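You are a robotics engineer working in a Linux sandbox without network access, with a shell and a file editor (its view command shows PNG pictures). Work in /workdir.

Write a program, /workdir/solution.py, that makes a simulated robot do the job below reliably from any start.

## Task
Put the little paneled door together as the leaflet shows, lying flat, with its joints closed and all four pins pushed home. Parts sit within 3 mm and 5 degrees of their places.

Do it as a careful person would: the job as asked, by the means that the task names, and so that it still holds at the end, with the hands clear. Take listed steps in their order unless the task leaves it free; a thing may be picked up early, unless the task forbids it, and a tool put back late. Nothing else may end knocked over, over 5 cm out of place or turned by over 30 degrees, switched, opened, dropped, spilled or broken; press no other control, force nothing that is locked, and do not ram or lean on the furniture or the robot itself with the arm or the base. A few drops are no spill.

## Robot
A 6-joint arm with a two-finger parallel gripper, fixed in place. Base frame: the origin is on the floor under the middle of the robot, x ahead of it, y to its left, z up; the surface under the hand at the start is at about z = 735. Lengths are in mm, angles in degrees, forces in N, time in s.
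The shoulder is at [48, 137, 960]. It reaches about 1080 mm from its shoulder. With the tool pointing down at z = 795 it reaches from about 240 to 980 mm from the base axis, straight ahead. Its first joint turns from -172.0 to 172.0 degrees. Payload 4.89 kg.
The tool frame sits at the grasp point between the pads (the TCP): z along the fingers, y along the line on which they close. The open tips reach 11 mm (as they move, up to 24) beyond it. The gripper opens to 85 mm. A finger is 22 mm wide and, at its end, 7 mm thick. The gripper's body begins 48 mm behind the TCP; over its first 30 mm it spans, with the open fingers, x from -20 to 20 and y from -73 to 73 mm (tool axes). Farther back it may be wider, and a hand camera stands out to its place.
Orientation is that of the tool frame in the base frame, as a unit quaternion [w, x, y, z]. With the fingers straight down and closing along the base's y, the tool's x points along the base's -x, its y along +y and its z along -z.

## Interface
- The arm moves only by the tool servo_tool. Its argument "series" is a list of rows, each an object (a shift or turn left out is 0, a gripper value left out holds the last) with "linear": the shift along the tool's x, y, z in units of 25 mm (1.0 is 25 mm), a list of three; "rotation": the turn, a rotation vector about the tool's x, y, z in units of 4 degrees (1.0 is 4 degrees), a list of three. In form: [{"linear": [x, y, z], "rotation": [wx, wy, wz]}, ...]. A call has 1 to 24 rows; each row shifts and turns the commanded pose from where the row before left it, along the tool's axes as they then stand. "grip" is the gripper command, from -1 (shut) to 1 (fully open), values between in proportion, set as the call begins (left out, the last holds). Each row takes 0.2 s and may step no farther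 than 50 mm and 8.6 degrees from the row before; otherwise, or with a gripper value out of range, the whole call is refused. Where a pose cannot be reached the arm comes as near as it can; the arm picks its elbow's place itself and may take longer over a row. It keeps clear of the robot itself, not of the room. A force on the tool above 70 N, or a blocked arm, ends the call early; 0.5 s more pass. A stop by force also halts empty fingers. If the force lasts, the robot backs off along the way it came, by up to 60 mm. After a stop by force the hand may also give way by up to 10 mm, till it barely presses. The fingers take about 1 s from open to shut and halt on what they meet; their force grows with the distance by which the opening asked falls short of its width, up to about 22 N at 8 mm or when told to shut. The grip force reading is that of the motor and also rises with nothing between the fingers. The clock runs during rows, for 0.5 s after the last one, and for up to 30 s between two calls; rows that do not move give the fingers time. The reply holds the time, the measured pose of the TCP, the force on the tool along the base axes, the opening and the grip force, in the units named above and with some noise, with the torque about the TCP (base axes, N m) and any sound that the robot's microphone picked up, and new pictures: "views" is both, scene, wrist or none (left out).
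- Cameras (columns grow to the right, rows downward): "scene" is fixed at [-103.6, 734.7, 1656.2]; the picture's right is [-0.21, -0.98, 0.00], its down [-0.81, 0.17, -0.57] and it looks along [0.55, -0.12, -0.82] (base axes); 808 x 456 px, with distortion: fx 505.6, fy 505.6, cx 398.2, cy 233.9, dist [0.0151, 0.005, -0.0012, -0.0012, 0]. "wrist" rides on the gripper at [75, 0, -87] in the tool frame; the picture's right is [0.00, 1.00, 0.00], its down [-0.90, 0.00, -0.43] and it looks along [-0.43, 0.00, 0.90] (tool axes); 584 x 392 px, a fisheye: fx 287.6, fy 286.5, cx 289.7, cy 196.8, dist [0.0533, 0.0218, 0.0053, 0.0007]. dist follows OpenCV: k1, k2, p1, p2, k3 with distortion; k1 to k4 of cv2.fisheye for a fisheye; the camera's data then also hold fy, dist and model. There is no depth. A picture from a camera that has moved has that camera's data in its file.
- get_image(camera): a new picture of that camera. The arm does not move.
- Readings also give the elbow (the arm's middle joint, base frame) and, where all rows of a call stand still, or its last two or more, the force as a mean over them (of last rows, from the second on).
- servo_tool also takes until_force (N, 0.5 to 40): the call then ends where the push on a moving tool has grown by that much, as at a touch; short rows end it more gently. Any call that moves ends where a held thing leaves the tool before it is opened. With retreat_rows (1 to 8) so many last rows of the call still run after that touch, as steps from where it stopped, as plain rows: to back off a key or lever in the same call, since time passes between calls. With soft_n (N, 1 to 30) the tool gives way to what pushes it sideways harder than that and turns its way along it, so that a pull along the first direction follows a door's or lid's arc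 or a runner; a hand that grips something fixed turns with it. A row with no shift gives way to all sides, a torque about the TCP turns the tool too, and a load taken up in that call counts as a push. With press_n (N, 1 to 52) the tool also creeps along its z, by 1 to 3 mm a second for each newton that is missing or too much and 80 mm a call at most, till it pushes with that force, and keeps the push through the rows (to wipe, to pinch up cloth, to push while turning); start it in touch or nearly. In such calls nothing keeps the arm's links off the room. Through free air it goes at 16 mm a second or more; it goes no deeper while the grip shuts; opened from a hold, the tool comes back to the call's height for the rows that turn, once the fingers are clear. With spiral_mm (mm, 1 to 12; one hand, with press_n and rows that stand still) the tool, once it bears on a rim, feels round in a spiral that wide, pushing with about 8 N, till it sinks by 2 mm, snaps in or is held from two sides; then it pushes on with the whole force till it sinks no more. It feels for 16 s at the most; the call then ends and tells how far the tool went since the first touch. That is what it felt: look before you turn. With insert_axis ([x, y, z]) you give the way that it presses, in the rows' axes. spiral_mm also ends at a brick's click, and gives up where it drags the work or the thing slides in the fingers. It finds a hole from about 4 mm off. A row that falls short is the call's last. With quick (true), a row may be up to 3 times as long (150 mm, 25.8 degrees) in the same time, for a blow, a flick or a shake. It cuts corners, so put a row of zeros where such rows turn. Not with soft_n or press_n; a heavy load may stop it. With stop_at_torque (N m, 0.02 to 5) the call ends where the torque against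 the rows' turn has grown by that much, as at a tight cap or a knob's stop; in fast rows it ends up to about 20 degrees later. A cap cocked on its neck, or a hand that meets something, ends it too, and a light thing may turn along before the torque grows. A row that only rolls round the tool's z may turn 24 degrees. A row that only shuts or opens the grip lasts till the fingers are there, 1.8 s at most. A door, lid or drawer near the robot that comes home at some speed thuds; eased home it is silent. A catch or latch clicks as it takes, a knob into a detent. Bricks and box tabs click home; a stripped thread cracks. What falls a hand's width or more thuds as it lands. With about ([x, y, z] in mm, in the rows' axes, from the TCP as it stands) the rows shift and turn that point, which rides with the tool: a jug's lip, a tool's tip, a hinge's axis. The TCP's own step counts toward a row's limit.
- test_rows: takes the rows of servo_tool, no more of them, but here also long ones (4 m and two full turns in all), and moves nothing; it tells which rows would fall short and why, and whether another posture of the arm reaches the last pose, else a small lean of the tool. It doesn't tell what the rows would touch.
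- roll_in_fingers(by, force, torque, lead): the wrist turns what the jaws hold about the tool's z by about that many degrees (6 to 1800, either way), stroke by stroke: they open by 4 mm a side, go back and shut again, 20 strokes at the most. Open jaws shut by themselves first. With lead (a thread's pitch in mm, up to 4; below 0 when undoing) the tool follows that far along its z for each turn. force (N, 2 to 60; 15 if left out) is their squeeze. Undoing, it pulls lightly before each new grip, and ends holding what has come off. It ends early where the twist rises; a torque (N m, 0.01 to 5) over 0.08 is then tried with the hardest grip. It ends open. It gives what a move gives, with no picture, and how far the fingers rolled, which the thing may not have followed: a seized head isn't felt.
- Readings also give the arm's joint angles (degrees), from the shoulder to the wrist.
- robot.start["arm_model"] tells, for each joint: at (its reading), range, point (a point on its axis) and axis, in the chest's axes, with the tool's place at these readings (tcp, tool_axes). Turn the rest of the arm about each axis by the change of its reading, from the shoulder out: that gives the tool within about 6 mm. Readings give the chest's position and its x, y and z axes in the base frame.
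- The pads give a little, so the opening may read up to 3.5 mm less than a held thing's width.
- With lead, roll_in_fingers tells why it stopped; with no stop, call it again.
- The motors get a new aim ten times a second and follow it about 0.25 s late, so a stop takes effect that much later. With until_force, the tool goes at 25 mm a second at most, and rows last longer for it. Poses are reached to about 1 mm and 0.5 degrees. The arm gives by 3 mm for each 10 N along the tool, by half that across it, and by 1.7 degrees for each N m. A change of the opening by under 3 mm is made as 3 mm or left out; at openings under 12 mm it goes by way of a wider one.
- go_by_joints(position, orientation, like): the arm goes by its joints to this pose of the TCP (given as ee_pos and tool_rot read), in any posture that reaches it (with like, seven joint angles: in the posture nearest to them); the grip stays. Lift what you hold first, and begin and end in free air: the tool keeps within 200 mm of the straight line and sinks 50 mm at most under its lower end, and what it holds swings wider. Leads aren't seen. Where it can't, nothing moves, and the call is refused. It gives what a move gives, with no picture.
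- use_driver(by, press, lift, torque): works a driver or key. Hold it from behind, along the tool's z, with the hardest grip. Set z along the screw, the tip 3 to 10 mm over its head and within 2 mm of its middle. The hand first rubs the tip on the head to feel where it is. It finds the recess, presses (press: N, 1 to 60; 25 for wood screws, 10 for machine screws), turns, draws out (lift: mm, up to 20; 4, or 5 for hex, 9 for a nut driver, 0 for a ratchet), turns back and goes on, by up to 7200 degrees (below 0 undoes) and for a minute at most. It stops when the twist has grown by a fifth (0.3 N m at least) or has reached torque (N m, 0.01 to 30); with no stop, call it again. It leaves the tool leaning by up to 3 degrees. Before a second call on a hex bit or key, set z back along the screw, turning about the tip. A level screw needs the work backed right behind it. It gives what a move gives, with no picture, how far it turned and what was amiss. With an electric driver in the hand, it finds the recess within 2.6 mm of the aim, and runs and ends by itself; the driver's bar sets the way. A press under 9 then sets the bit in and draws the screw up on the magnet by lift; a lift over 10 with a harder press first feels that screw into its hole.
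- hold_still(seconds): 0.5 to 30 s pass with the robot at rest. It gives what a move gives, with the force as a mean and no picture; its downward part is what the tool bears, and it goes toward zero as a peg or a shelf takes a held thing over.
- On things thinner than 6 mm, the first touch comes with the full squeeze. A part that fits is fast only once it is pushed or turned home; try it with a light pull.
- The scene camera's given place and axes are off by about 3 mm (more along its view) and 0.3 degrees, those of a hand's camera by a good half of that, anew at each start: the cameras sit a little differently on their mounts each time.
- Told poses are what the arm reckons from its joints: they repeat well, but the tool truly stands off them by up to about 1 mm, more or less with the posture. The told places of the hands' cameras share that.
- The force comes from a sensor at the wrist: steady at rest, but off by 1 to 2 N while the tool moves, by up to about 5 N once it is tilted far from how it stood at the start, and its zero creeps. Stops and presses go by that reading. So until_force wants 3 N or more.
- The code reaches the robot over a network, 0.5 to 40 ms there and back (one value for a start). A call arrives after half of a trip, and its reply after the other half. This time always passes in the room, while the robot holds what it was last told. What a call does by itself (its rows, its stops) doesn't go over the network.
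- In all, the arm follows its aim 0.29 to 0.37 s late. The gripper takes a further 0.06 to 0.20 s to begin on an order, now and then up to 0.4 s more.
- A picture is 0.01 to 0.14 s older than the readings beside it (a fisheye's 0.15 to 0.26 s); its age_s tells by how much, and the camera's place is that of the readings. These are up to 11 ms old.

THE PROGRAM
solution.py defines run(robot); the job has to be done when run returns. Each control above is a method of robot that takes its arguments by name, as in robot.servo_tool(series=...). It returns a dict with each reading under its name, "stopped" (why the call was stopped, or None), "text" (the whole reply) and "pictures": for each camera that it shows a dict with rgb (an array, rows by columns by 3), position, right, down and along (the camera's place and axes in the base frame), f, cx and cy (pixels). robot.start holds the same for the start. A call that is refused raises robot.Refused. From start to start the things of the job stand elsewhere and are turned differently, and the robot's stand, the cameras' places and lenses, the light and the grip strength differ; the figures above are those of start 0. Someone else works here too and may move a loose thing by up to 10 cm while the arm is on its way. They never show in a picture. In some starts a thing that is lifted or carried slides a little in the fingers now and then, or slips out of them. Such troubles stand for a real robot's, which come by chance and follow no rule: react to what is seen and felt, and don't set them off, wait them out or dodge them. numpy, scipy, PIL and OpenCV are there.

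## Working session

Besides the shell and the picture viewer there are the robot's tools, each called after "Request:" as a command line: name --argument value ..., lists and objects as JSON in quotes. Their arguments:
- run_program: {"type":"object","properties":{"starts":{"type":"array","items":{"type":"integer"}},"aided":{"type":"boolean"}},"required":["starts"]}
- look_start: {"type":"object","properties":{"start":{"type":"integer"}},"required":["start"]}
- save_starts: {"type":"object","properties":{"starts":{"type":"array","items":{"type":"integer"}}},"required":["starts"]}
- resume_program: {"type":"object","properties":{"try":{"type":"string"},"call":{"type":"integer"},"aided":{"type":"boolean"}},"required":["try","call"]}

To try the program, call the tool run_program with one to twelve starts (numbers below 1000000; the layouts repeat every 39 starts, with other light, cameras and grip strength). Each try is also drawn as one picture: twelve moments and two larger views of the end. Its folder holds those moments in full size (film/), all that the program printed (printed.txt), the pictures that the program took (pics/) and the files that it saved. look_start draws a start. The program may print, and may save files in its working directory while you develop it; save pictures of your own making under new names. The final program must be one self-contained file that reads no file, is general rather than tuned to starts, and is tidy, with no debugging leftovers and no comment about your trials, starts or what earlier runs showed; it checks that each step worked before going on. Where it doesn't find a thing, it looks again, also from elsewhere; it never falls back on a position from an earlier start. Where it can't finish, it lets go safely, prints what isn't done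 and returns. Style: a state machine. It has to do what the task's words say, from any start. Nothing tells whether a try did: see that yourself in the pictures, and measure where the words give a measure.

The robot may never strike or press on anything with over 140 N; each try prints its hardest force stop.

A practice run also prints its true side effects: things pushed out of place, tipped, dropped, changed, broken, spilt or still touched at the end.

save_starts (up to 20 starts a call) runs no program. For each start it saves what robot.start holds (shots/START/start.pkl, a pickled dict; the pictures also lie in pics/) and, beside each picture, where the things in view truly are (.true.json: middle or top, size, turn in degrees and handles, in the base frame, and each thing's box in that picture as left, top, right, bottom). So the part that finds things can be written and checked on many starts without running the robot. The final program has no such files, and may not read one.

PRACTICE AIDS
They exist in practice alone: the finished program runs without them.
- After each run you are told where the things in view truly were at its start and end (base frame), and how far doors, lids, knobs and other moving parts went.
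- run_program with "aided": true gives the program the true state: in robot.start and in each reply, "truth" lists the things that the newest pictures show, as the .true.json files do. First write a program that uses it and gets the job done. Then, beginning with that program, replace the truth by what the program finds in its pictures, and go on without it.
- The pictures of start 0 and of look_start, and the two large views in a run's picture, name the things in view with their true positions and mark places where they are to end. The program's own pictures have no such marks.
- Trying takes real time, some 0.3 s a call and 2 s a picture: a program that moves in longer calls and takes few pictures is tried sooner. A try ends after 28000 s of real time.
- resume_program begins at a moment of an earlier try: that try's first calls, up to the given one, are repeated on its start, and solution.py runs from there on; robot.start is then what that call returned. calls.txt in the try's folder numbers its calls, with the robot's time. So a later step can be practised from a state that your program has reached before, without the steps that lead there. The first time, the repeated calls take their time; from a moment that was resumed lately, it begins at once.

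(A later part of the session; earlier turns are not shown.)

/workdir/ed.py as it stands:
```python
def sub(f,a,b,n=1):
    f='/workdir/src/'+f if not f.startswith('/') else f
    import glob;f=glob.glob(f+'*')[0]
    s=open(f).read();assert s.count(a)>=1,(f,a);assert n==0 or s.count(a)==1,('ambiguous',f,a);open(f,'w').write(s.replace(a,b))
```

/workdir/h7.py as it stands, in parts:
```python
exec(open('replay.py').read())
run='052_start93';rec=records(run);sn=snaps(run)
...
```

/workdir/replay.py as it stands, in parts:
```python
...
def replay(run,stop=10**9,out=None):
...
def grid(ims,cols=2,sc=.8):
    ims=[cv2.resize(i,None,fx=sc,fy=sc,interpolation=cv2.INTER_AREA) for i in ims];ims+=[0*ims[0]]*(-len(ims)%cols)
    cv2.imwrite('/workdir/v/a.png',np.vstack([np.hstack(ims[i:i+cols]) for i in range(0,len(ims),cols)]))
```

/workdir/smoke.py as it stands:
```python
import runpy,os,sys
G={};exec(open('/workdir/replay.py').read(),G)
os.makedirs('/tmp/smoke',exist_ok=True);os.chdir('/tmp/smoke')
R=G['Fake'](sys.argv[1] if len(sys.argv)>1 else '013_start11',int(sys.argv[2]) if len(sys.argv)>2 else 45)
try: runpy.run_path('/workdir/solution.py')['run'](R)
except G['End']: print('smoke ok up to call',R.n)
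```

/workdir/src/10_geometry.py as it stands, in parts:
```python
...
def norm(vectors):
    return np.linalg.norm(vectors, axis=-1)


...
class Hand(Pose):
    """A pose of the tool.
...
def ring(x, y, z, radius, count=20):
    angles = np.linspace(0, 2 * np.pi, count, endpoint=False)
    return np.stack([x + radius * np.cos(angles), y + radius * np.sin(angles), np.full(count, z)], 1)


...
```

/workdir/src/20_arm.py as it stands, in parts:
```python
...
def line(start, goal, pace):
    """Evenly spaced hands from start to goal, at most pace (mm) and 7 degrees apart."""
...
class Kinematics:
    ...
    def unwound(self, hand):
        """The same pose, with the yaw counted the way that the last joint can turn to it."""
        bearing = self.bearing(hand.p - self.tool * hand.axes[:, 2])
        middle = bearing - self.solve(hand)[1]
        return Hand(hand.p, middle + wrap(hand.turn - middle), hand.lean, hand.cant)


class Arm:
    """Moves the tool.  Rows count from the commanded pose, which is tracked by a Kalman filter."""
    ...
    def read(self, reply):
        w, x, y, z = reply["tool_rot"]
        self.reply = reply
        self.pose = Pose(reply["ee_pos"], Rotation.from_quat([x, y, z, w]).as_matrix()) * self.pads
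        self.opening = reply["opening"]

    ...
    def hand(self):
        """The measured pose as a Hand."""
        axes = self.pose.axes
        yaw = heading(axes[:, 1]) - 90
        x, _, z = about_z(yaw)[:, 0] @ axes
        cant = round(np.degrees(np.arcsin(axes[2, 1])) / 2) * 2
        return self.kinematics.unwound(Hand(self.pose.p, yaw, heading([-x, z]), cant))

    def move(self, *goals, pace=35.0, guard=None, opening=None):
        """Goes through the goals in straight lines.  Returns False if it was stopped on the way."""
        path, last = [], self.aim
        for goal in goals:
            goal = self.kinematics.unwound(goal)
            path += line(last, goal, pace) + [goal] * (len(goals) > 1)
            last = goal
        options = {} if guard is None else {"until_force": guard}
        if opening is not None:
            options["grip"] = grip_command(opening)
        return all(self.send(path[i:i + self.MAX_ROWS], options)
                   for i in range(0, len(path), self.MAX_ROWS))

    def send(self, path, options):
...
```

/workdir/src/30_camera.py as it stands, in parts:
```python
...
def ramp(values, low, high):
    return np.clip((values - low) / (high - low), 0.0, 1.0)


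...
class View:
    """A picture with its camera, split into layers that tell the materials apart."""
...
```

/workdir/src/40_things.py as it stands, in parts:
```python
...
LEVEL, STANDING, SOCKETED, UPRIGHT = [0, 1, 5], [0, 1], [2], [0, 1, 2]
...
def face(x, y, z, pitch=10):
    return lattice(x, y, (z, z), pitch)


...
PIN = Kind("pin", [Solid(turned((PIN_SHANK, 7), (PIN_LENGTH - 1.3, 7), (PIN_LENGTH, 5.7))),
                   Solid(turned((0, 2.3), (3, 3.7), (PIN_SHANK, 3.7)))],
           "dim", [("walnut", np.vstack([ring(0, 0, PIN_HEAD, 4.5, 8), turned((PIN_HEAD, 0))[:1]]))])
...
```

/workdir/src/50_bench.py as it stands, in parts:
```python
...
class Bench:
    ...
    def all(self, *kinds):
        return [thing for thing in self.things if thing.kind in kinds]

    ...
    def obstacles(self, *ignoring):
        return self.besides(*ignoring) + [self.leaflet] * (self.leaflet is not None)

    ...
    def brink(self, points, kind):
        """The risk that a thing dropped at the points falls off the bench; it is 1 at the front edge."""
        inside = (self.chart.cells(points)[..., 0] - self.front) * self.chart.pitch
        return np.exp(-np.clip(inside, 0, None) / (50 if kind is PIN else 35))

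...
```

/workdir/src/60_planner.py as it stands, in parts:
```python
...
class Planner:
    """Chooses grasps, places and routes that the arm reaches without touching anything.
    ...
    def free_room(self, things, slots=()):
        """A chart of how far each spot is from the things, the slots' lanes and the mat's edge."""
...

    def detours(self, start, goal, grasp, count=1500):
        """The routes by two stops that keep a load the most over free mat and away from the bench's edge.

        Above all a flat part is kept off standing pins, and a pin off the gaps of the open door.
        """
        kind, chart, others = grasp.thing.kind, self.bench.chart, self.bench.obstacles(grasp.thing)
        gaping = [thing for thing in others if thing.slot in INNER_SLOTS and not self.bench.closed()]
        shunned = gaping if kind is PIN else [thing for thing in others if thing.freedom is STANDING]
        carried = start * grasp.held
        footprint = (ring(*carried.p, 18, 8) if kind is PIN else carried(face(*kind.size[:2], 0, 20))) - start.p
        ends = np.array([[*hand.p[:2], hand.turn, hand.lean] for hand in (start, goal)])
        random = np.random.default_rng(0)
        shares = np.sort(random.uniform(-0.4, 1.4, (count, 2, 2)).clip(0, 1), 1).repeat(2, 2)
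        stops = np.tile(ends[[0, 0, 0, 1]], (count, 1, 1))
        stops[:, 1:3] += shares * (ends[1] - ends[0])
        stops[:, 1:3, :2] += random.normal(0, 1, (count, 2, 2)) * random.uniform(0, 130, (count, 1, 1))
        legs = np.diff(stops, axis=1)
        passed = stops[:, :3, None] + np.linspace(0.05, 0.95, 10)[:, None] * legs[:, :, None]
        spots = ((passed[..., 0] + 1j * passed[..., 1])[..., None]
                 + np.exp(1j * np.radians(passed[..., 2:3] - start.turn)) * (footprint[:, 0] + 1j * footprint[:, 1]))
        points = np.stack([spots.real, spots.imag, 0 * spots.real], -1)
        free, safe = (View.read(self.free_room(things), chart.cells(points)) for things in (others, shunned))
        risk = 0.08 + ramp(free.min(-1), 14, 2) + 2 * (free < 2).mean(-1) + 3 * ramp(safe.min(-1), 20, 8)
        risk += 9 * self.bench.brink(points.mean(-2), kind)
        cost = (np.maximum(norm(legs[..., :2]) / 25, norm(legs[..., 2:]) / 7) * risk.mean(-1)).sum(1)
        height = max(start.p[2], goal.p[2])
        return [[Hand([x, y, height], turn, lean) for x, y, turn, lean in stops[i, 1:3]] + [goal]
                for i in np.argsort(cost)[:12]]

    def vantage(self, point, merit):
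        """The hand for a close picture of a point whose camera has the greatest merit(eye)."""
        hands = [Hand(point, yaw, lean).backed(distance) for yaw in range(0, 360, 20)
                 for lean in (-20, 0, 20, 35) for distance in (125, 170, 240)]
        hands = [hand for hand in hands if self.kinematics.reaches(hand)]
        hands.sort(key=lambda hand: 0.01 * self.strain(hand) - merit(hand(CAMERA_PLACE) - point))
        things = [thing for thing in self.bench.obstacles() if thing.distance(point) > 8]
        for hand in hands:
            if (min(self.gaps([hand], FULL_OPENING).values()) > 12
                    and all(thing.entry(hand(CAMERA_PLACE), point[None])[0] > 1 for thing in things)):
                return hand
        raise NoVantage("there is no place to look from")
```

```bash
cd /workdir && export OMP_NUM_THREADS=1 OPENBLAS_NUM_THREADS=1 && cat > /tmp/e.py <<'E'
exec(open('ed.py').read())
s=open('src/60_planner.py').read()
a=s.index('    def detours(');b=s.index('    def vantage(')
s=s[:a]+'''    def peril(self, start, grasp):
        """A measure of the harm that dropping a load would do along routes, given as rows of x, y, turn and lean.

        It grows over things and towards the bench's edge.  Above all a flat part is kept off
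        standing pins, and a pin off anything that would send it rolling.
        """
        kind, others = grasp.thing.kind, self.bench.obstacles(grasp.thing)
        shunned = [thing for thing in others if kind is PIN or thing.freedom is STANDING]
        rooms, carried = [self.free_room(things) for things in (others, shunned)], start * grasp.held
        footprint = (ring(*carried.p, 16, 8) if kind is PIN else carried(face(*kind.size[:2], 0, 20))) - start.p

        def measure(routes):
            legs = np.diff(routes, axis=1)
            passed = routes[:, :-1, None] + np.arange(0.5, 14)[:, None] / 14 * legs[:, :, None]
            turned = np.exp(1j * np.radians(passed[..., 2:3] - start.turn)) * (footprint[:, 0] + 1j * footprint[:, 1])
            points = np.stack([passed[..., :1] + turned.real, passed[..., 1:2] + turned.imag, 0 * turned.real], -1)
            cells = self.bench.chart.cells(points)
            free, safe = (View.read(room, cells) for room in rooms)
            risk = 0.08 + ramp(free.min(-1), 14, 2) + 2 * (free < 2).mean(-1) + 5 * ramp(safe.min(-1), 20, 4)
            risk += 9 * self.bench.brink(points.mean(-2), kind)
            rows = np.maximum(norm(legs[..., :2]) / 25, norm(legs[..., 2:]) / 7)
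            return (rows * risk.mean(-1) + risk[..., 0]).sum(1)

        return measure

    def detours(self, start, goal, grasp, count=1000, kept=10):
        """The routes by three stops with the least peril to a load: the best of a random lot, honed and as drawn."""
        peril, random = self.peril(start, grasp), np.random.default_rng(0)
        ends = np.array([[*hand.p[:2], hand.turn, hand.lean] for hand in (start, goal)])
        shares = np.sort(random.uniform(-0.4, 1.4, (count, 3, 2)).clip(0, 1), 1).repeat(2, 2)
        routes = np.tile(ends[[0, 0, 0, 0, 1]], (count, 1, 1))
        routes[:, 1:4] += shares * (ends[1] - ends[0])
        routes[:, 1:4, :2] += random.normal(0, 1, (count, 3, 2)) * random.uniform(0, 130, (count, 1, 1))
        honed = drawn = routes[np.argsort(peril(routes))[:kept]]
        for spread in (50, 35, 25, 18, 12, 8):
            tries = honed[:, None].repeat(30, 1)
            tries[:, 1:, 1:4, :2] += random.normal(0, spread, (kept, 29, 3, 2)) * random.integers(0, 2, (29, 3, 1))
            honed = tries[np.arange(kept), peril(tries.reshape(-1, 5, 4)).reshape(kept, -1).argmin(1)]
        height = max(start.p[2], goal.p[2])
        return [[Hand([x, y, height], turn, lean) for x, y, turn, lean in route[1:4]] + [goal]
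                for route in (*honed[np.argsort(peril(honed))], *drawn)]

'''+s[b:]
open('src/60_planner.py','w').write(s)
sub('20','''        return all(self.send(path[i:i + self.MAX_ROWS], options)
                   for i in range(0, len(path), self.MAX_ROWS))
''','''        calls = np.array_split(range(len(path)), np.ceil(len(path) / self.MAX_ROWS))
        return all(self.send([path[row] for row in rows], options) for rows in calls)
''')
E
python3 /tmp/e.py; awk 'length>120' src/*.py; cat > h9.py <<'E'
exec(open('replay.py').read())
new_detours=Planner.detours;new_move=Arm.move
old={};src=''.join(open(f).read() for f in sorted(glob.glob('src_bak_054/*.py')))
import ast
for c in ast.parse(src).body:
    if isinstance(c,ast.ClassDef):
        for f in c.body:
            if isinstance(f,ast.FunctionDef) and (c.name,f.name) in (('Planner','detours'),('Arm','move')): exec(ast.unparse(f),globals(),old)
Arm.move=old['move'];Planner.detours=old['detours']
route=Planner.route;ims=[];tot=np.zeros((2,2,4));cases=[]
import copy
def spy(P,start,goal,grasp=None):
    o=route(P,start,goal,grasp)
    if grasp:
        B=P.bench;Planner.detours=new_detours;t=time.process_time();new=route(P,start,goal,grasp);t=time.process_time()-t;Planner.detours=old['detours']
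        im=np.full((*B.room.shape,3),230,np.uint8);im[B.room<=0]=(160,160,200)
        for th in B.obstacles(grasp.thing):
            for s in th.kind.solids: cv2.fillConvexPoly(im,cv2.convexHull(np.rint(B.chart.cells(th.pose(s.points))).astype(np.int32)),(60,160,200))
        free=P.free_room(B.obstacles(grasp.thing));pin=grasp.thing.kind is PIN
        for i,(r,c) in enumerate(((o,(0,0,255)),(new,(255,0,0)))):
            st=[start]+[P.kinematics.unwound(h) for h in r];hs=[h for a,b in zip(st,st[1:]) for h in line(a,b,25)+[b]]
            pts=np.array([(h*grasp.held).p for h in [start]+hs]);cv2.polylines(im,[np.rint(B.chart.cells(pts)).astype(np.int32)],False,c,3-i)
            over=sum(View.read(free,B.chart.cells((h*grasp.held)(grasp.thing.kind.bulk))).min()<(8 if pin else 2) for h in hs[:-2])
            tot[int(pin),i]+=len(hs),B.brink(pts,grasp.thing.kind).sum(),over,t*i
        if norm(start.p-goal.p)>100 and pin: ims.append(np.ascontiguousarray(im.transpose(1,0,2)[::-1][60:]))
    return o
Planner.route=spy
for run in sys.argv[1:]: replay(run,stop=9999)
print(tot.round(1));grid(ims[:16],4,.7)
E
time python3 h9.py 053_start{327,304,309} 2>&1 | tail
```

```text
The door is put together.
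The door is put together.
The door is put together.
[[[389.    4.5  51.    0. ]
  [436.    4.8  39.    7.8]]

 [[270.   12.5  36.    0. ]
  [304.   14.8  25.    1.7]]]
real	2m44.944s
user	2m41.274s
sys	0m2.754s
```

View /workdir/v/a.png

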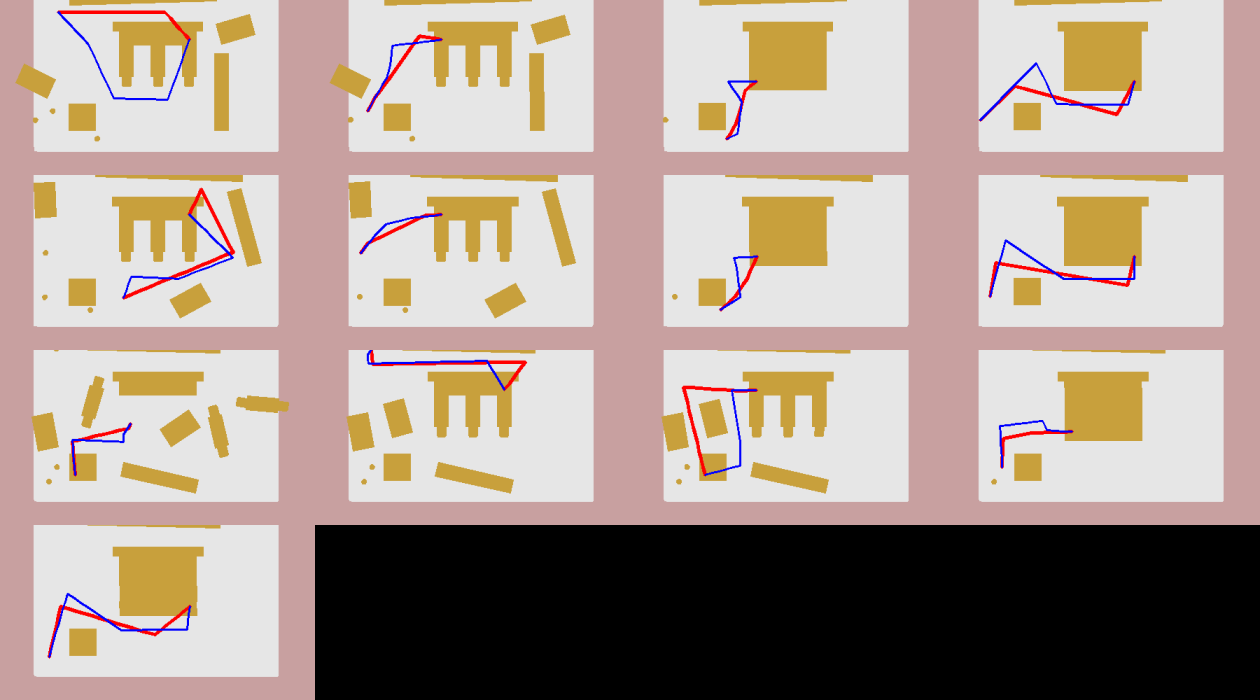

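```bash
cd /workdir; md5sum solution.py final_054.py; diff -r src src_bak_054 | head -200
```

```text
a430de53a9ae2ff154120ec9f081223c  solution.py
a430de53a9ae2ff154120ec9f081223c  final_054.py
diff -r src/20_arm.py src_bak_054/20_arm.py
128,129c128,129
<         calls = np.array_split(range(len(path)), np.ceil(len(path) / self.MAX_ROWS))
<         return all(self.send([path[row] for row in rows], options) for rows in calls)
---
>         return all(self.send(path[i:i + self.MAX_ROWS], options)
>                    for i in range(0, len(path), self.MAX_ROWS))
diff -r src/60_planner.py src_bak_054/60_planner.py
340,341c340,341
<     def peril(self, start, grasp):
<         """A measure of the harm that dropping a load would do along routes, given as rows of x, y, turn and lean.
---
>     def detours(self, start, goal, grasp, count=1500):
>         """The routes by two stops that keep a load the most over free mat and away from the bench's edge.
343,344c343
<         It grows over things and towards the bench's edge.  Above all a flat part is kept off
<         standing pins, and a pin off anything that would send it rolling.
---
>         Above all a flat part is kept off standing pins, and a pin off the gaps of the open door.
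346,367c345,349
<         kind, others = grasp.thing.kind, self.bench.obstacles(grasp.thing)
<         shunned = [thing for thing in others if kind is PIN or thing.freedom is STANDING]
<         rooms, carried = [self.free_room(things) for things in (others, shunned)], start * grasp.held
<         footprint = (ring(*carried.p, 16, 8) if kind is PIN else carried(face(*kind.size[:2], 0, 20))) - start.p
< 
<         def measure(routes):
<             legs = np.diff(routes, axis=1)
<             passed = routes[:, :-1, None] + np.arange(0.5, 14)[:, None] / 14 * legs[:, :, None]
<             turned = np.exp(1j * np.radians(passed[..., 2:3] - start.turn)) * (footprint[:, 0] + 1j * footprint[:, 1])
<             points = np.stack([passed[..., :1] + turned.real, passed[..., 1:2] + turned.imag, 0 * turned.real], -1)
<             cells = self.bench.chart.cells(points)
<             free, safe = (View.read(room, cells) for room in rooms)
<             risk = 0.08 + ramp(free.min(-1), 14, 2) + 2 * (free < 2).mean(-1) + 5 * ramp(safe.min(-1), 20, 4)
<             risk += 9 * self.bench.brink(points.mean(-2), kind)
<             rows = np.maximum(norm(legs[..., :2]) / 25, norm(legs[..., 2:]) / 7)
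<             return (rows * risk.mean(-1) + risk[..., 0]).sum(1)
< 
<         return measure
< 
<     def detours(self, start, goal, grasp, count=1000, kept=10):
<         """The routes by three stops with the least peril to a load: the best of a random lot, honed and as drawn."""
<         peril, random = self.peril(start, grasp), np.random.default_rng(0)
---
>         kind, chart, others = grasp.thing.kind, self.bench.chart, self.bench.obstacles(grasp.thing)
>         gaping = [thing for thing in others if thing.slot in INNER_SLOTS and not self.bench.closed()]
>         shunned = gaping if kind is PIN else [thing for thing in others if thing.freedom is STANDING]
>         carried = start * grasp.held
>         footprint = (ring(*carried.p, 18, 8) if kind is PIN else carried(face(*kind.size[:2], 0, 20))) - start.p
369,377c351,364
<         shares = np.sort(random.uniform(-0.4, 1.4, (count, 3, 2)).clip(0, 1), 1).repeat(2, 2)
<         routes = np.tile(ends[[0, 0, 0, 0, 1]], (count, 1, 1))
<         routes[:, 1:4] += shares * (ends[1] - ends[0])
<         routes[:, 1:4, :2] += random.normal(0, 1, (count, 3, 2)) * random.uniform(0, 130, (count, 1, 1))
<         honed = drawn = routes[np.argsort(peril(routes))[:kept]]
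<         for spread in (50, 35, 25, 18, 12, 8):
<             tries = honed[:, None].repeat(30, 1)
<             tries[:, 1:, 1:4, :2] += random.normal(0, spread, (kept, 29, 3, 2)) * random.integers(0, 2, (29, 3, 1))
<             honed = tries[np.arange(kept), peril(tries.reshape(-1, 5, 4)).reshape(kept, -1).argmin(1)]
---
>         random = np.random.default_rng(0)
>         shares = np.sort(random.uniform(-0.4, 1.4, (count, 2, 2)).clip(0, 1), 1).repeat(2, 2)
>         stops = np.tile(ends[[0, 0, 0, 1]], (count, 1, 1))
>         stops[:, 1:3] += shares * (ends[1] - ends[0])
>         stops[:, 1:3, :2] += random.normal(0, 1, (count, 2, 2)) * random.uniform(0, 130, (count, 1, 1))
>         legs = np.diff(stops, axis=1)
>         passed = stops[:, :3, None] + np.linspace(0.05, 0.95, 10)[:, None] * legs[:, :, None]
>         spots = ((passed[..., 0] + 1j * passed[..., 1])[..., None]
>                  + np.exp(1j * np.radians(passed[..., 2:3] - start.turn)) * (footprint[:, 0] + 1j * footprint[:, 1]))
>         points = np.stack([spots.real, spots.imag, 0 * spots.real], -1)
>         free, safe = (View.read(self.free_room(things), chart.cells(points)) for things in (others, shunned))
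>         risk = 0.08 + ramp(free.min(-1), 14, 2) + 2 * (free < 2).mean(-1) + 3 * ramp(safe.min(-1), 20, 8)
>         risk += 9 * self.bench.brink(points.mean(-2), kind)
>         cost = (np.maximum(norm(legs[..., :2]) / 25, norm(legs[..., 2:]) / 7) * risk.mean(-1)).sum(1)
379,380c366,367
<         return [[Hand([x, y, height], turn, lean) for x, y, turn, lean in route[1:4]] + [goal]
<                 for route in (*honed[np.argsort(peril(honed))], *drawn)]
---
>         return [[Hand([x, y, height], turn, lean) for x, y, turn, lean in stops[i, 1:3]] + [goal]
>                 for i in np.argsort(cost)[:12]]
```

```bash
cd /workdir; cat src/60_planner.py; cat build.sh
```

```text
# ----------------------------------------------------------------------------------------------
# Planning
# ----------------------------------------------------------------------------------------------

CARRY_HEIGHT = 56.0
HOVER = 90.0
TIPPING_ANGLE = 42.0
LEANS = (0, 8, -8, 16, -16, 24, -24, 32, -32)
WIDTHS = {END_RAIL: 40, MIDDLE_RAIL: 40, HINGE_STILE: 40, PANEL: 60, KNOB_STILE: 22, HOLDER: 76, PIN: 14}
WIDTHS.update(dict.fromkeys(UPENDED.values(), THICKNESS))


@functools.lru_cache(maxsize=None)
def hand_spheres(opening, width):
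    """Centres and radii of spheres that cover the hand, and the room that it closes through."""
    half, tip = opening / 2, tip_reach(opening)
    finger = np.vstack([lattice(11, (width / 2, half + 7.5), (tip - 38, tip), 5.6),
                        lattice(8, (half + 12.5, half + 12.5), (tip - 42, tip - 3), 5.6)])
    finger = np.vstack([np.c_[finger, np.zeros(len(finger))], [0, half + 15, tip - 52, 15], [0, half + 8, -55, 22]])
    body = [[0, 0, z, 43] for z in (-95, -140, -190)] + [[78, 0, -93, 25], [-48, 0, -95, 30]]
    spheres = np.vstack([finger, finger * [1, -1, 1, 1], body])
    return spheres[:, :3], spheres[:, 3]


def pinch(point, yaw, lean, width, floor):
    """The hand that has a point between its pads, with their lowest corner at the height floor."""
    sine, cosine, room = np.sin(np.radians(lean)), np.cos(np.radians(lean)), point[2] - floor
    from_side = min(11.0, 0.5 * room / (abs(sine) + 1e-9))
    from_tip = (room - from_side * abs(sine)) / cosine
    return Hand(point, yaw, lean).placing([np.sign(sine) * (11 - from_side), 0, tip_reach(width) - from_tip], point)


def setting(held, yaw, point, tilt=0.0):
    """The hand that sets a thing, held at that pose in the tool's frame, on a point: upright unless tilted."""
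    x, _, z = held.axes[:, 2]
    return Hand(point, yaw, wrap(np.degrees(np.arctan2(-x, -z)) + tilt)).placing(held.p, point)


def fingertips(hand, opening):
    return hand([[0, side * opening / 2, tip_reach(opening)] for side in (-1, 1)])


def fingertip_height(hand, opening):
    return hand([[x, 0, tip_reach(opening)] for x in (-11, 11)])[:, 2].min()


class Target:
    """A pose to put a thing at; for a pin, socket is the hole that is there."""

    def __init__(self, pose, cost=0.0, socket=None):
        self.pose, self.cost, self.socket = pose, cost, socket

    @classmethod
    def hole(cls, owner, index):
        return cls(Pose(owner.mouth(index) - PIN_SHANK * UP, owner.pose.axes), socket=(owner, index))


class Grasp:
    """A way to take a thing.

    held is the thing's pose in the tool's frame, release the hand that puts it down at the
    target, and blockers are the things that must be moved first.  In a rough grasp the thing
    may turn as the fingers close.
    """

    def __init__(self, thing, hand, width, spare, cost, rough=False):
        self.thing, self.hand, self.width, self.rough = thing, hand, width, rough
        self.opening, self.cost = min(width + spare, FULL_OPENING), cost + (20 - spare) / 2
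        self.stance, self.held = thing.stance, hand.inverse() * thing.pose
        self.release = self.target = None
        self.blockers = []

    def releases(self, target):
        """The hands that bring the thing to a target.

        They lean an upended part until it falls on its back, and let a pin go early if the fingers are in the way.
        """
        pose = target.pose
        if self.thing.kind is not PIN:
            hand = setting(self.held, self.hand.turn + pose.yaw - self.stance.yaw, pose.p)
            if self.thing.upended:
                edge, cant = [0, THICKNESS / 2, 0], -TIPPING_ANGLE * np.cos(np.radians(hand.turn - pose.yaw))
                hand = Hand(hand.p, hand.turn, hand.lean, cant).placing(self.held(edge), pose(edge))
            return [hand]
        if self.rough:
            return [self.hand.carried(self.stance, flat(*pose([0, 0, PIN_HEAD]), pose.yaw))] * bool(pose.tilt > 15)
        surface = pose.p[2] + PIN_SHANK if target.socket else BENCH_HEIGHT
        ways = [(0, -pose.tilt), (180, pose.tilt)] if pose.tilt > 15 else [(turn, 0) for turn in range(0, 360, 30)]
        hands = [setting(self.held, pose.yaw + turn, pose.p, tilt) for turn, tilt in ways]
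        early = [max(0.0, surface + 1.5 - fingertip_height(hand, self.width)) for hand in hands]
        return [hand.shifted(by * UP) for hand, by in zip(hands, early) if by < PIN_SHANK - 8 and abs(hand.lean) < 66]


class Planner:
    """Chooses grasps, places and routes that the arm reaches without touching anything.

    So that nothing is tried over and over, it shuns the snags, where fingertips have failed, and
    the spots at which a kind of thing has been parked before.
    """

    def __init__(self, bench, kinematics):
        self.bench, self.kinematics = bench, kinematics
        self.snags, self.parked = [], collections.defaultdict(list)

    def gaps(self, hands, opening, width=None, ignoring=(), load=None):
        """The least gap of the hands, and of the points of a load, to each thing near them.

        The key None stands for the bench and for other people's things.
        """
        centres, radii = hand_spheres(round(opening), round(opening if width is None else width))
        if load is not None:
            centres, radii = np.vstack([centres, load]), np.r_[radii, np.zeros(len(load))]
        points = np.vstack([np.vstack([hand(centres), self.kinematics.wrist_points(hand)]) for hand in hands])
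        radii = np.tile(np.r_[radii, 58, 58, 58], len(hands))
        lows = points[:, 2] - radii
        gaps = {None: min(lows[radii > 0].min() - BENCH_HEIGHT - 8, self.bench.clutter_gap(points, radii))}
        for thing in self.bench.obstacles(*ignoring):
            near = lows < thing.bulk[:, 2].max() + 25
            near &= norm(points - thing.middle) - radii < norm(thing.kind.size) + 25
            if near.any():
                gaps[thing] = (thing.distance(points[near]) - radii[near]).min() - self.margin(thing)
        return gaps

    @staticmethod
    def margin(thing):
        return {PIN: 3.0, LEAFLET: 8.0}.get(thing.kind, 1.0)

    def works_at(self, hand):
        """Whether the arm reaches a hand, and the ways to it from above."""
        return all(map(self.kinematics.reaches, (hand, hand.backed(HOVER), hand.shifted(CARRY_HEIGHT * UP))))

    def strain(self, hand):
        stretch, roll = self.kinematics.solve(hand)
        return 0.2 * abs(hand.lean) + 0.02 * abs(roll) + 100 * max(0.0, stretch - 0.96)

    def judge(self, hand, opening, width, ignoring):
        """The cost of working at a hand, and what is in the way there."""
        approach = [hand.backed(back) for back in (0, 14, 35, HOVER)] + [hand.shifted(CARRY_HEIGHT * UP)]
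        gaps = self.gaps(approach, opening, width, ignoring)
        cost = self.strain(hand) + sum(np.clip(7 - gap, 0, 7) ** 2 / 6 for gap in gaps.values())
        cost += sum(20 * ramp(norm(fingertips(hand, opening) - snag).min(), 28, 5) for snag in self.snags)
        return cost, [thing for thing, gap in gaps.items() if gap < 0]

    @staticmethod
    def holds(thing):
        """The ways to hold a thing, wherever it is."""
        kind, pose, width, stance = thing.kind, thing.pose, WIDTHS[thing.kind], thing.stance
        if kind is PIN and pose.tilt > 15:
            floors = {max(BENCH_HEIGHT + 2, round(thing.middle[2] - sink)) for sink in (8, 4.5)}
            ways = [(pose([0, 0, PIN_HEAD + 1]), turn, lean, floor, floor - min(floors))
                    for turn in ((0, 180) if thing.freedom is LEANING else range(0, 360, 30))
                    for lean in range(-64, 65, 8) for floor in floors]
        elif kind is PIN:
            ways = [(thing.middle, turn, lean, pose.p[2] + PIN_SHANK + 1.8 - sink * abs(lean), 0.5 * sink * abs(lean))
                    for turn in range(0, 360, 15) for lean in LEANS for sink in {0, 0.2 * (abs(lean) > 10)}]
        elif kind is KNOB_STILE:
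            knob, slant = pose([0, 0, 36]), stance.local(stance.p + pose.axes[:, 2])
            ways = [(knob, turn, lean, knob[2] - 10 + 10 * norm(slant[:2]), 60 * abs(slant @ about_z(turn)[:, 1]))
                    for turn in range(0, 360, 15) for lean in LEANS]
        else:
            middle, floor = (33, 26) if thing.upended else (THICKNESS / 2, 3)
            beside_knob = 25 * (kind.part is KNOB_STILE)
            ways = [(pose([x, 0, middle]), turn, lean, pose([x, 0, floor])[2], 0.25 * abs(x))
                    for x in (0, 10, -10, 20, -20, 30, -30) if abs(x) >= beside_knob
                    for turn in (0, 180) for lean in LEANS]
        return [Grasp(thing, pinch(point, stance.yaw + turn, lean, width, floor), width, spare, cost)
                for point, turn, lean, floor, cost in ways for spare in (20, 10)]

    def rough_holds(self, pin):
        """Ways to take a fallen pin that cannot be taken squarely: from beside the door, or from far off."""
        grasps, ways = [], [(aside, 0) for aside in (0, 4, -4, 7.5, -7.5)] + [(0, lean) for lean in (16, 32, -32)]
        for turn, (aside, lean) in itertools.product(range(0, 360, 15), ways):
            frame = flat(*pin.middle, self.bench.home.yaw + turn) * flat(aside, 0)
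            x, y, _ = frame.local(pin.bulk).T
            low, high = y[abs(x) < 13].min(), y[abs(x) < 13].max()
            floor = max(BENCH_HEIGHT + 2, frame.p[2] - 5)
            hand = pinch(frame([0, (low + high) / 2, 0]), frame.yaw, lean, high - low, floor)
            grasps.append(Grasp(pin, hand, high - low, 8, 130 + abs(aside), rough=True))
        return grasps

    def grasps(self, thing, fixed=()):
        """The grasps within reach that only loose parts may be in the way of, best first."""
        movable, riders = set(self.bench.loose()) - set(fixed), self.bench.riders(thing)
        grasps = []
        fallen_pin = thing.kind is PIN and thing.pose.tilt > 15
        for grasp in self.holds(thing) + (self.rough_holds(thing) if fallen_pin else []):
            if self.works_at(grasp.hand):
                cost, in_way = self.judge(grasp.hand, grasp.opening, grasp.width, [thing] + riders)
                grasp.blockers = riders + in_way
                grasp.cost += cost + 60 * len(grasp.blockers)
                if movable.issuperset(grasp.blockers):
                    grasps.append(grasp)
        return sorted(grasps, key=lambda grasp: grasp.cost)

    def transfer(self, thing, targets, fixed=()):
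        """The best grasp that also puts the thing at one of the targets, or None."""
        best, least = None, np.inf
        for grasp in self.grasps(thing, fixed) if targets else ():
            if grasp.cost + min(target.cost for target in targets) >= least:
                break
            cost = self.aim(grasp, targets, fixed, least - grasp.cost)
            if cost is not None:
                best, least = grasp, grasp.cost + cost
        return best

    def aim(self, grasp, targets, fixed, limit=np.inf):
        """Gives a grasp its best target and release; returns their cost, or None if none is under the limit."""
        movable, best = set(self.bench.loose()) - set(fixed), None
        options = [(target.cost + self.strain(release), release, target) for target in targets
                   for release in grasp.releases(target) if self.kinematics.reaches(release)]
        for least, release, target in sorted(options, key=lambda option: option[0])[:12]:
            if least < limit and self.works_at(release):
                cost, in_way = self.judge(release, grasp.opening, grasp.width, [grasp.thing] + grasp.blockers)
                cost += target.cost + 60 * len(in_way)
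                if movable.issuperset(in_way) and cost < limit:
                    best, limit = (release, target, grasp.blockers + in_way), cost
        if best is None:
            return None
        grasp.release, grasp.target, grasp.blockers = best
        return limit

    def free_room(self, things, slots=()):
        """A chart of how far each spot is from the things, the slots' lanes and the mat's edge."""
        bench, chart = self.bench, self.bench.chart
        free = np.ones(chart.points.shape[:2], np.uint8)
        outlines = [thing.pose(solid.points) for thing in things for solid in thing.kind.solids]
        for outline in outlines + [bench.home(slot.lane.points) for slot in slots]:
            cv2.fillConvexPoly(free, cv2.convexHull(np.rint(chart.cells(outline)).astype(np.int32)), 0)
        return np.minimum(chart.distances(free), bench.room)

    def spots(self, thing, footprint, yaws, near, slots=SLOTS):
        """Level targets for a footprint on free mat beside the slots' lanes, if possible within near of the base."""
        chart, room = self.bench.chart, self.free_room(self.bench.obstacles(thing), slots)
        spots = chart.points[room > thing.kind.size[1] + 6][::23]
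        spots = spots[chart.frame.local(spots)[:, 1] < 0]
        too_far = np.clip(norm(spots[:, :2] - self.kinematics.base[:2]) - near, 0, None)
        way = 0.01 * norm(spots - thing.pose.p) + 0.5 * too_far + 60 * self.bench.brink(spots, thing.kind)
        way += sum(25 * ramp(norm(spots - spot), 110, 20) for spot in self.parked[thing.kind])
        targets = []
        for yaw in yaws:
            gap = View.read(room, chart.cells(spots[:, None] + footprint @ about_z(yaw).T)).min(1, initial=40.0)
            cost = np.clip(30 - gap, 0, None) ** 2 / 15 + way
            targets += [Target(flat(*spots[i], yaw), cost[i]) for i in np.argsort(cost)[:12:4] if gap[i] > 6]
        return targets

    def parking(self, thing):
        """Targets out of the way: for a pin the holder's holes, or else free mat.

        An end rail is laid across the arm, so that the wrist can take it from either end, and an
        upended part gets room to be tipped over.
        """
        bench = self.bench
        if thing.kind is PIN:
            holes = [Target.hole(holder, index) for holder in bench.all(HOLDER) for index in range(len(HOLDER.holes))]
            return [hole for hole in holes if not bench.pin_in(hole.socket)] + [
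                Target(spot.pose, spot.cost + 25) for spot in self.spots(thing, ring(0, 0, 0, 20), [0], 760)]
        length, width, _ = thing.kind.size
        if thing.upended:
            return self.spots(thing, face(length, (-15, 55), 0), np.arange(0, 360, 15), 800, slots=())
        footprint = np.vstack([face(length, width, 0), face(10, width + 16 * (thing.kind is not KNOB_STILE), 0)])
        yaws = [yaw for yaw in bench.home.yaw + np.arange(0, 360, 15) if thing.kind is not END_RAIL
                or abs(wrap(yaw - self.kinematics.bearing(bench.home.p), 180)) > 40]
        return self.spots(thing, footprint, yaws, 840)

    def layings(self, pin):
        """Targets at which a fallen pin lies so that it can be stood up from there."""
        targets, parking = [], self.parking(pin)
        footprint = np.vstack([ring(20, 0, 0, 24), face((20, 60), 15, 0)])
        spots = self.spots(pin, footprint, self.kinematics.bearing(pin.pose.p) + np.arange(120, 241, 20), 800)
        for spot in sorted(spots, key=lambda spot: spot.cost):
            pose = spot.pose * Pose([0, 0, 7], rotation([0, 90, 0]))
            grasp = len(targets) < 5 and self.transfer(Thing(PIN, pose, LEANING), parking, self.bench.things)
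            if grasp:
                targets.append(Target(pose, spot.cost + grasp.cost))
        return targets

    def shove(self, thing, way, distance, opening):
        """The hand whose fingertips just touch a flat part in order to push it, and what is in the way."""
        tips = hand_spheres(round(opening), round(opening))
        tips = tips[0][tips[1] == 0]
        best = (np.inf, None, [])
        for turn, lean in itertools.product((0, 180), LEANS):
            hand = pinch(thing.middle, heading(way) + turn, lean, opening, BENCH_HEIGHT + 3)
            backs = np.arange(thing.kind.size[0] + 40, 0, -0.25)
            low_tips = hand(tips)[hand(tips)[:, 2] < BENCH_HEIGHT + 45]
            touching = thing.distance(low_tips - backs[:, None, None] * way)
            hand = hand.shifted(-backs[np.argmax(touching.min(1) < 0)] * way)
            stops = [hand.shifted(along * way) for along in np.linspace(-8, distance, 4)]
            if all(map(self.works_at, stops)):
                costs, in_way = zip(*(self.judge(stop, opening, opening, [thing]) for stop in stops))
                in_way = list(dict.fromkeys(sum(in_way, [])))
                if set(self.bench.loose()).issuperset(in_way):
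                    best = min(best, (max(costs) + 60 * len(in_way), hand, in_way), key=lambda option: option[0])
        return best[1:]

    def pressing(self, point):
        """The hand whose shut fingertips just touch a point from above."""
        hands = [Hand(point, self.bench.home.yaw + turn, lean).placing([10 * np.sign(lean), 0, tip_reach(0)], point)
                 for turn in range(0, 360, 30) for lean in LEANS]
        judged = [(self.judge(hand.shifted(6 * UP), 0, 0, []), hand) for hand in hands if self.works_at(hand)]
        free = [(cost, hand) for (cost, in_way), hand in judged if not in_way]
        if not free:
            raise Setback("a pin cannot be reached")
        return min(free, key=lambda option: option[0])[1]

    def route(self, start, goal, grasp=None):
        """Waypoints from one raised hand to another that keep clear of the leaflet, with a grasp's load or none."""
        frame, height, goal = self.bench.chart.frame, max(start.p[2], goal.p[2]), self.kinematics.unwound(goal)
        hand = (grasp.width, None, [grasp.thing], grasp.held(grasp.thing.kind.bulk)) if grasp else (FULL_OPENING,)

        def drawn_in(stop, sideways):
            x, y, _ = frame.local(stop.p)
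            p = frame([np.clip(x, -sideways, sideways), min(y, -150), 0])
            return Hand([p[0], p[1], height], stop.turn, stop.lean)

        def pulled(stop, distance, share):
            p = stop.p + distance * unit((self.kinematics.base - stop.p) * [1, 1, 0])
            return Hand([p[0], p[1], height], start.turn + share * (goal.turn - start.turn),
                        start.lean + share * (goal.lean - start.lean))

        def gap(stops):
            stops = [start] + [self.kinematics.unwound(stop) for stop in stops]
            hands = [between for a, b in zip(stops, stops[1:]) for between in line(a, b, 25)]
            if not all(map(self.kinematics.reaches, hands[:-1])):
                return -np.inf
            return min(self.gaps(hands, *hand).values())

        routes = self.detours(start, goal, grasp) if grasp else []
        routes += [[goal], [start.at_height(height), goal.at_height(height), goal],
                   [drawn_in(start, 400), goal], [drawn_in(goal, 400), goal],
                   [drawn_in(start, 400), drawn_in(goal, 400), goal],
                   [drawn_in(start, 400), drawn_in(start, 0), drawn_in(goal, 0), drawn_in(goal, 400), goal]]
        routes += [[pulled(start, distance, share), pulled(goal, distance, 1 - share), goal]
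                   for distance in (90, 180, 280) for share in (0.05, 0.3)]
        enough = min(6.0, *self.gaps([start, goal], *hand).values()) - 0.5
        return next((stops for stops in routes if gap(stops) >= enough), None) or max(routes, key=gap)

    def peril(self, start, grasp):
        """A measure of the harm that dropping a load would do along routes, given as rows of x, y, turn and lean.

        It grows over things and towards the bench's edge.  Above all a flat part is kept off
        standing pins, and a pin off anything that would send it rolling.
        """
        kind, others = grasp.thing.kind, self.bench.obstacles(grasp.thing)
        shunned = [thing for thing in others if kind is PIN or thing.freedom is STANDING]
        rooms, carried = [self.free_room(things) for things in (others, shunned)], start * grasp.held
        footprint = (ring(*carried.p, 16, 8) if kind is PIN else carried(face(*kind.size[:2], 0, 20))) - start.p

        def measure(routes):
            legs = np.diff(routes, axis=1)
            passed = routes[:, :-1, None] + np.arange(0.5, 14)[:, None] / 14 * legs[:, :, None]
            turned = np.exp(1j * np.radians(passed[..., 2:3] - start.turn)) * (footprint[:, 0] + 1j * footprint[:, 1])
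            points = np.stack([passed[..., :1] + turned.real, passed[..., 1:2] + turned.imag, 0 * turned.real], -1)
            cells = self.bench.chart.cells(points)
            free, safe = (View.read(room, cells) for room in rooms)
            risk = 0.08 + ramp(free.min(-1), 14, 2) + 2 * (free < 2).mean(-1) + 5 * ramp(safe.min(-1), 20, 4)
            risk += 9 * self.bench.brink(points.mean(-2), kind)
            rows = np.maximum(norm(legs[..., :2]) / 25, norm(legs[..., 2:]) / 7)
            return (rows * risk.mean(-1) + risk[..., 0]).sum(1)

        return measure

    def detours(self, start, goal, grasp, count=1000, kept=10):
        """The routes by three stops with the least peril to a load: the best of a random lot, honed and as drawn."""
        peril, random = self.peril(start, grasp), np.random.default_rng(0)
        ends = np.array([[*hand.p[:2], hand.turn, hand.lean] for hand in (start, goal)])
        shares = np.sort(random.uniform(-0.4, 1.4, (count, 3, 2)).clip(0, 1), 1).repeat(2, 2)
        routes = np.tile(ends[[0, 0, 0, 0, 1]], (count, 1, 1))
        routes[:, 1:4] += shares * (ends[1] - ends[0])
        routes[:, 1:4, :2] += random.normal(0, 1, (count, 3, 2)) * random.uniform(0, 130, (count, 1, 1))
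        honed = drawn = routes[np.argsort(peril(routes))[:kept]]
        for spread in (50, 35, 25, 18, 12, 8):
            tries = honed[:, None].repeat(30, 1)
            tries[:, 1:, 1:4, :2] += random.normal(0, spread, (kept, 29, 3, 2)) * random.integers(0, 2, (29, 3, 1))
            honed = tries[np.arange(kept), peril(tries.reshape(-1, 5, 4)).reshape(kept, -1).argmin(1)]
        height = max(start.p[2], goal.p[2])
        return [[Hand([x, y, height], turn, lean) for x, y, turn, lean in route[1:4]] + [goal]
                for route in (*honed[np.argsort(peril(honed))], *drawn)]

    def vantage(self, point, merit):
        """The hand for a close picture of a point whose camera has the greatest merit(eye)."""
        hands = [Hand(point, yaw, lean).backed(distance) for yaw in range(0, 360, 20)
                 for lean in (-20, 0, 20, 35) for distance in (125, 170, 240)]
        hands = [hand for hand in hands if self.kinematics.reaches(hand)]
        hands.sort(key=lambda hand: 0.01 * self.strain(hand) - merit(hand(CAMERA_PLACE) - point))
        things = [thing for thing in self.bench.obstacles() if thing.distance(point) > 8]
        for hand in hands:
            if (min(self.gaps([hand], FULL_OPENING).values()) > 12
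                    and all(thing.entry(hand(CAMERA_PLACE), point[None])[0] > 1 for thing in things)):
                return hand
        raise NoVantage("there is no place to look from")
#!/bin/bash
# ./build.sh -> final solution.py ; ./build.sh dev -> with recorder and trace
cd /workdir; cat src/*.py > solution.py; [ "$1" = dev ] && cat devtail.py >> solution.py; python3 -m py_compile solution.py
```

```bash
cd /workdir; export OMP_NUM_THREADS=1 OPENBLAS_NUM_THREADS=1; ./build.sh dev; timeout 500 python3 smoke.py 053_start301 30 2>&1 | tail -8; cat src/20_arm.py | sed -n 95,175p
```

```text
While fitting the three rails: a move ended early (the arm fell short).
While finding the parts: a move ended early (the arm fell short).
While finding the parts: a move ended early (the arm fell short).
DIVERGED at 30
smoke ok up to call 30

    def read(self, reply):
        w, x, y, z = reply["tool_rot"]
        self.reply = reply
        self.pose = Pose(reply["ee_pos"], Rotation.from_quat([x, y, z, w]).as_matrix()) * self.pads
        self.opening = reply["opening"]

    def centre_on_pads(self, offset):
        """From now on poses are those of the true middle between the pads, offset along the tool's y."""
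        self.pads = Pose([0, offset, 0])
        self.command = self.command * self.pads
        self.aim = self.aim.shifted(offset * self.aim.axes[:, 1])
        self.read(self.reply)

    @property
    def hand(self):
        """The measured pose as a Hand."""
        axes = self.pose.axes
        yaw = heading(axes[:, 1]) - 90
        x, _, z = about_z(yaw)[:, 0] @ axes
        cant = round(np.degrees(np.arcsin(axes[2, 1])) / 2) * 2
        return self.kinematics.unwound(Hand(self.pose.p, yaw, heading([-x, z]), cant))

    def move(self, *goals, pace=35.0, guard=None, opening=None):
        """Goes through the goals in straight lines.  Returns False if it was stopped on the way."""
        path, last = [], self.aim
        for goal in goals:
            goal = self.kinematics.unwound(goal)
            path += line(last, goal, pace) + [goal] * (len(goals) > 1)
            last = goal
        options = {} if guard is None else {"until_force": guard}
        if opening is not None:
            options["grip"] = grip_command(opening)
        calls = np.array_split(range(len(path)), np.ceil(len(path) / self.MAX_ROWS))
        return all(self.send([path[row] for row in rows], options) for rows in calls)

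    def send(self, path, options):
        rows, last = [], self.command
        for pose in path:
            step = self.pads * last.inverse() * pose * self.pads.inverse()
            rows.append({"linear": (step.p / 25).tolist(),
                         "rotation": (rotation_vector(step.axes) / 4).tolist()})
            last = pose
        start = self.command
        self.read(self.robot.servo_tool(series=rows, **options))
        fell_short = norm(path[-1].p - self.pose.p) > 12 or angle_between(path[-1], self.pose) > 3
        self.hindrance = self.reply["stopped"] or fell_short and "the arm fell short"
        self.aim = self.stopping_place(path) if self.hindrance else path[-1]
        self.track(start, self.hindrance)
        return not self.hindrance

    def stopping_place(self, path):
        """The commanded pose after a stop: on the path, as far along as the tool got."""
        nearest = min(path, key=lambda pose: norm(pose.p - self.pose.p) + angle_between(pose, self.pose))
        way = unit(path[-1].p - self.command.p)
        aim = nearest.shifted(way * ((self.pose.p - nearest.p) @ way))
        strayed = norm(aim.p - self.pose.p) > 2 or angle_between(aim, self.pose) > 1
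        return self.hand if strayed else aim

    def track(self, start, stopped):
        carry = np.eye(6)
        carry[:3, 3:] = np.radians(np.cross(self.aim.p - start.p, np.eye(3)))
        self.doubt = carry @ self.doubt @ carry.T + self.SCATTER * (1.0 if stopped else 0.01)
        miss = np.r_[self.pose.p - self.aim.p, rotation_vector(self.pose.axes @ self.aim.axes.T)]
        if norm(miss[:3]) > 3:
            self.doubt = self.doubt + 100 * self.SCATTER
        gain = self.doubt @ np.linalg.inv(self.doubt + self.SCATTER)
        drift = gain @ miss
        self.doubt = (np.eye(6) - gain) @ self.doubt
        self.command = Pose(self.aim.p + drift[:3], rotation(drift[3:]) @ self.aim.axes)

    def settle(self, goal):
        """Goes to a pose in free air and trims what the joints' stiction leaves."""
        self.move(goal)
        for _ in range(2):
            miss = goal.p - self.pose.p
            if norm(miss[:2]) < 0.45:
                break
            self.move(self.aim.shifted(0.7 * miss))

    def grip(self, opening):
```

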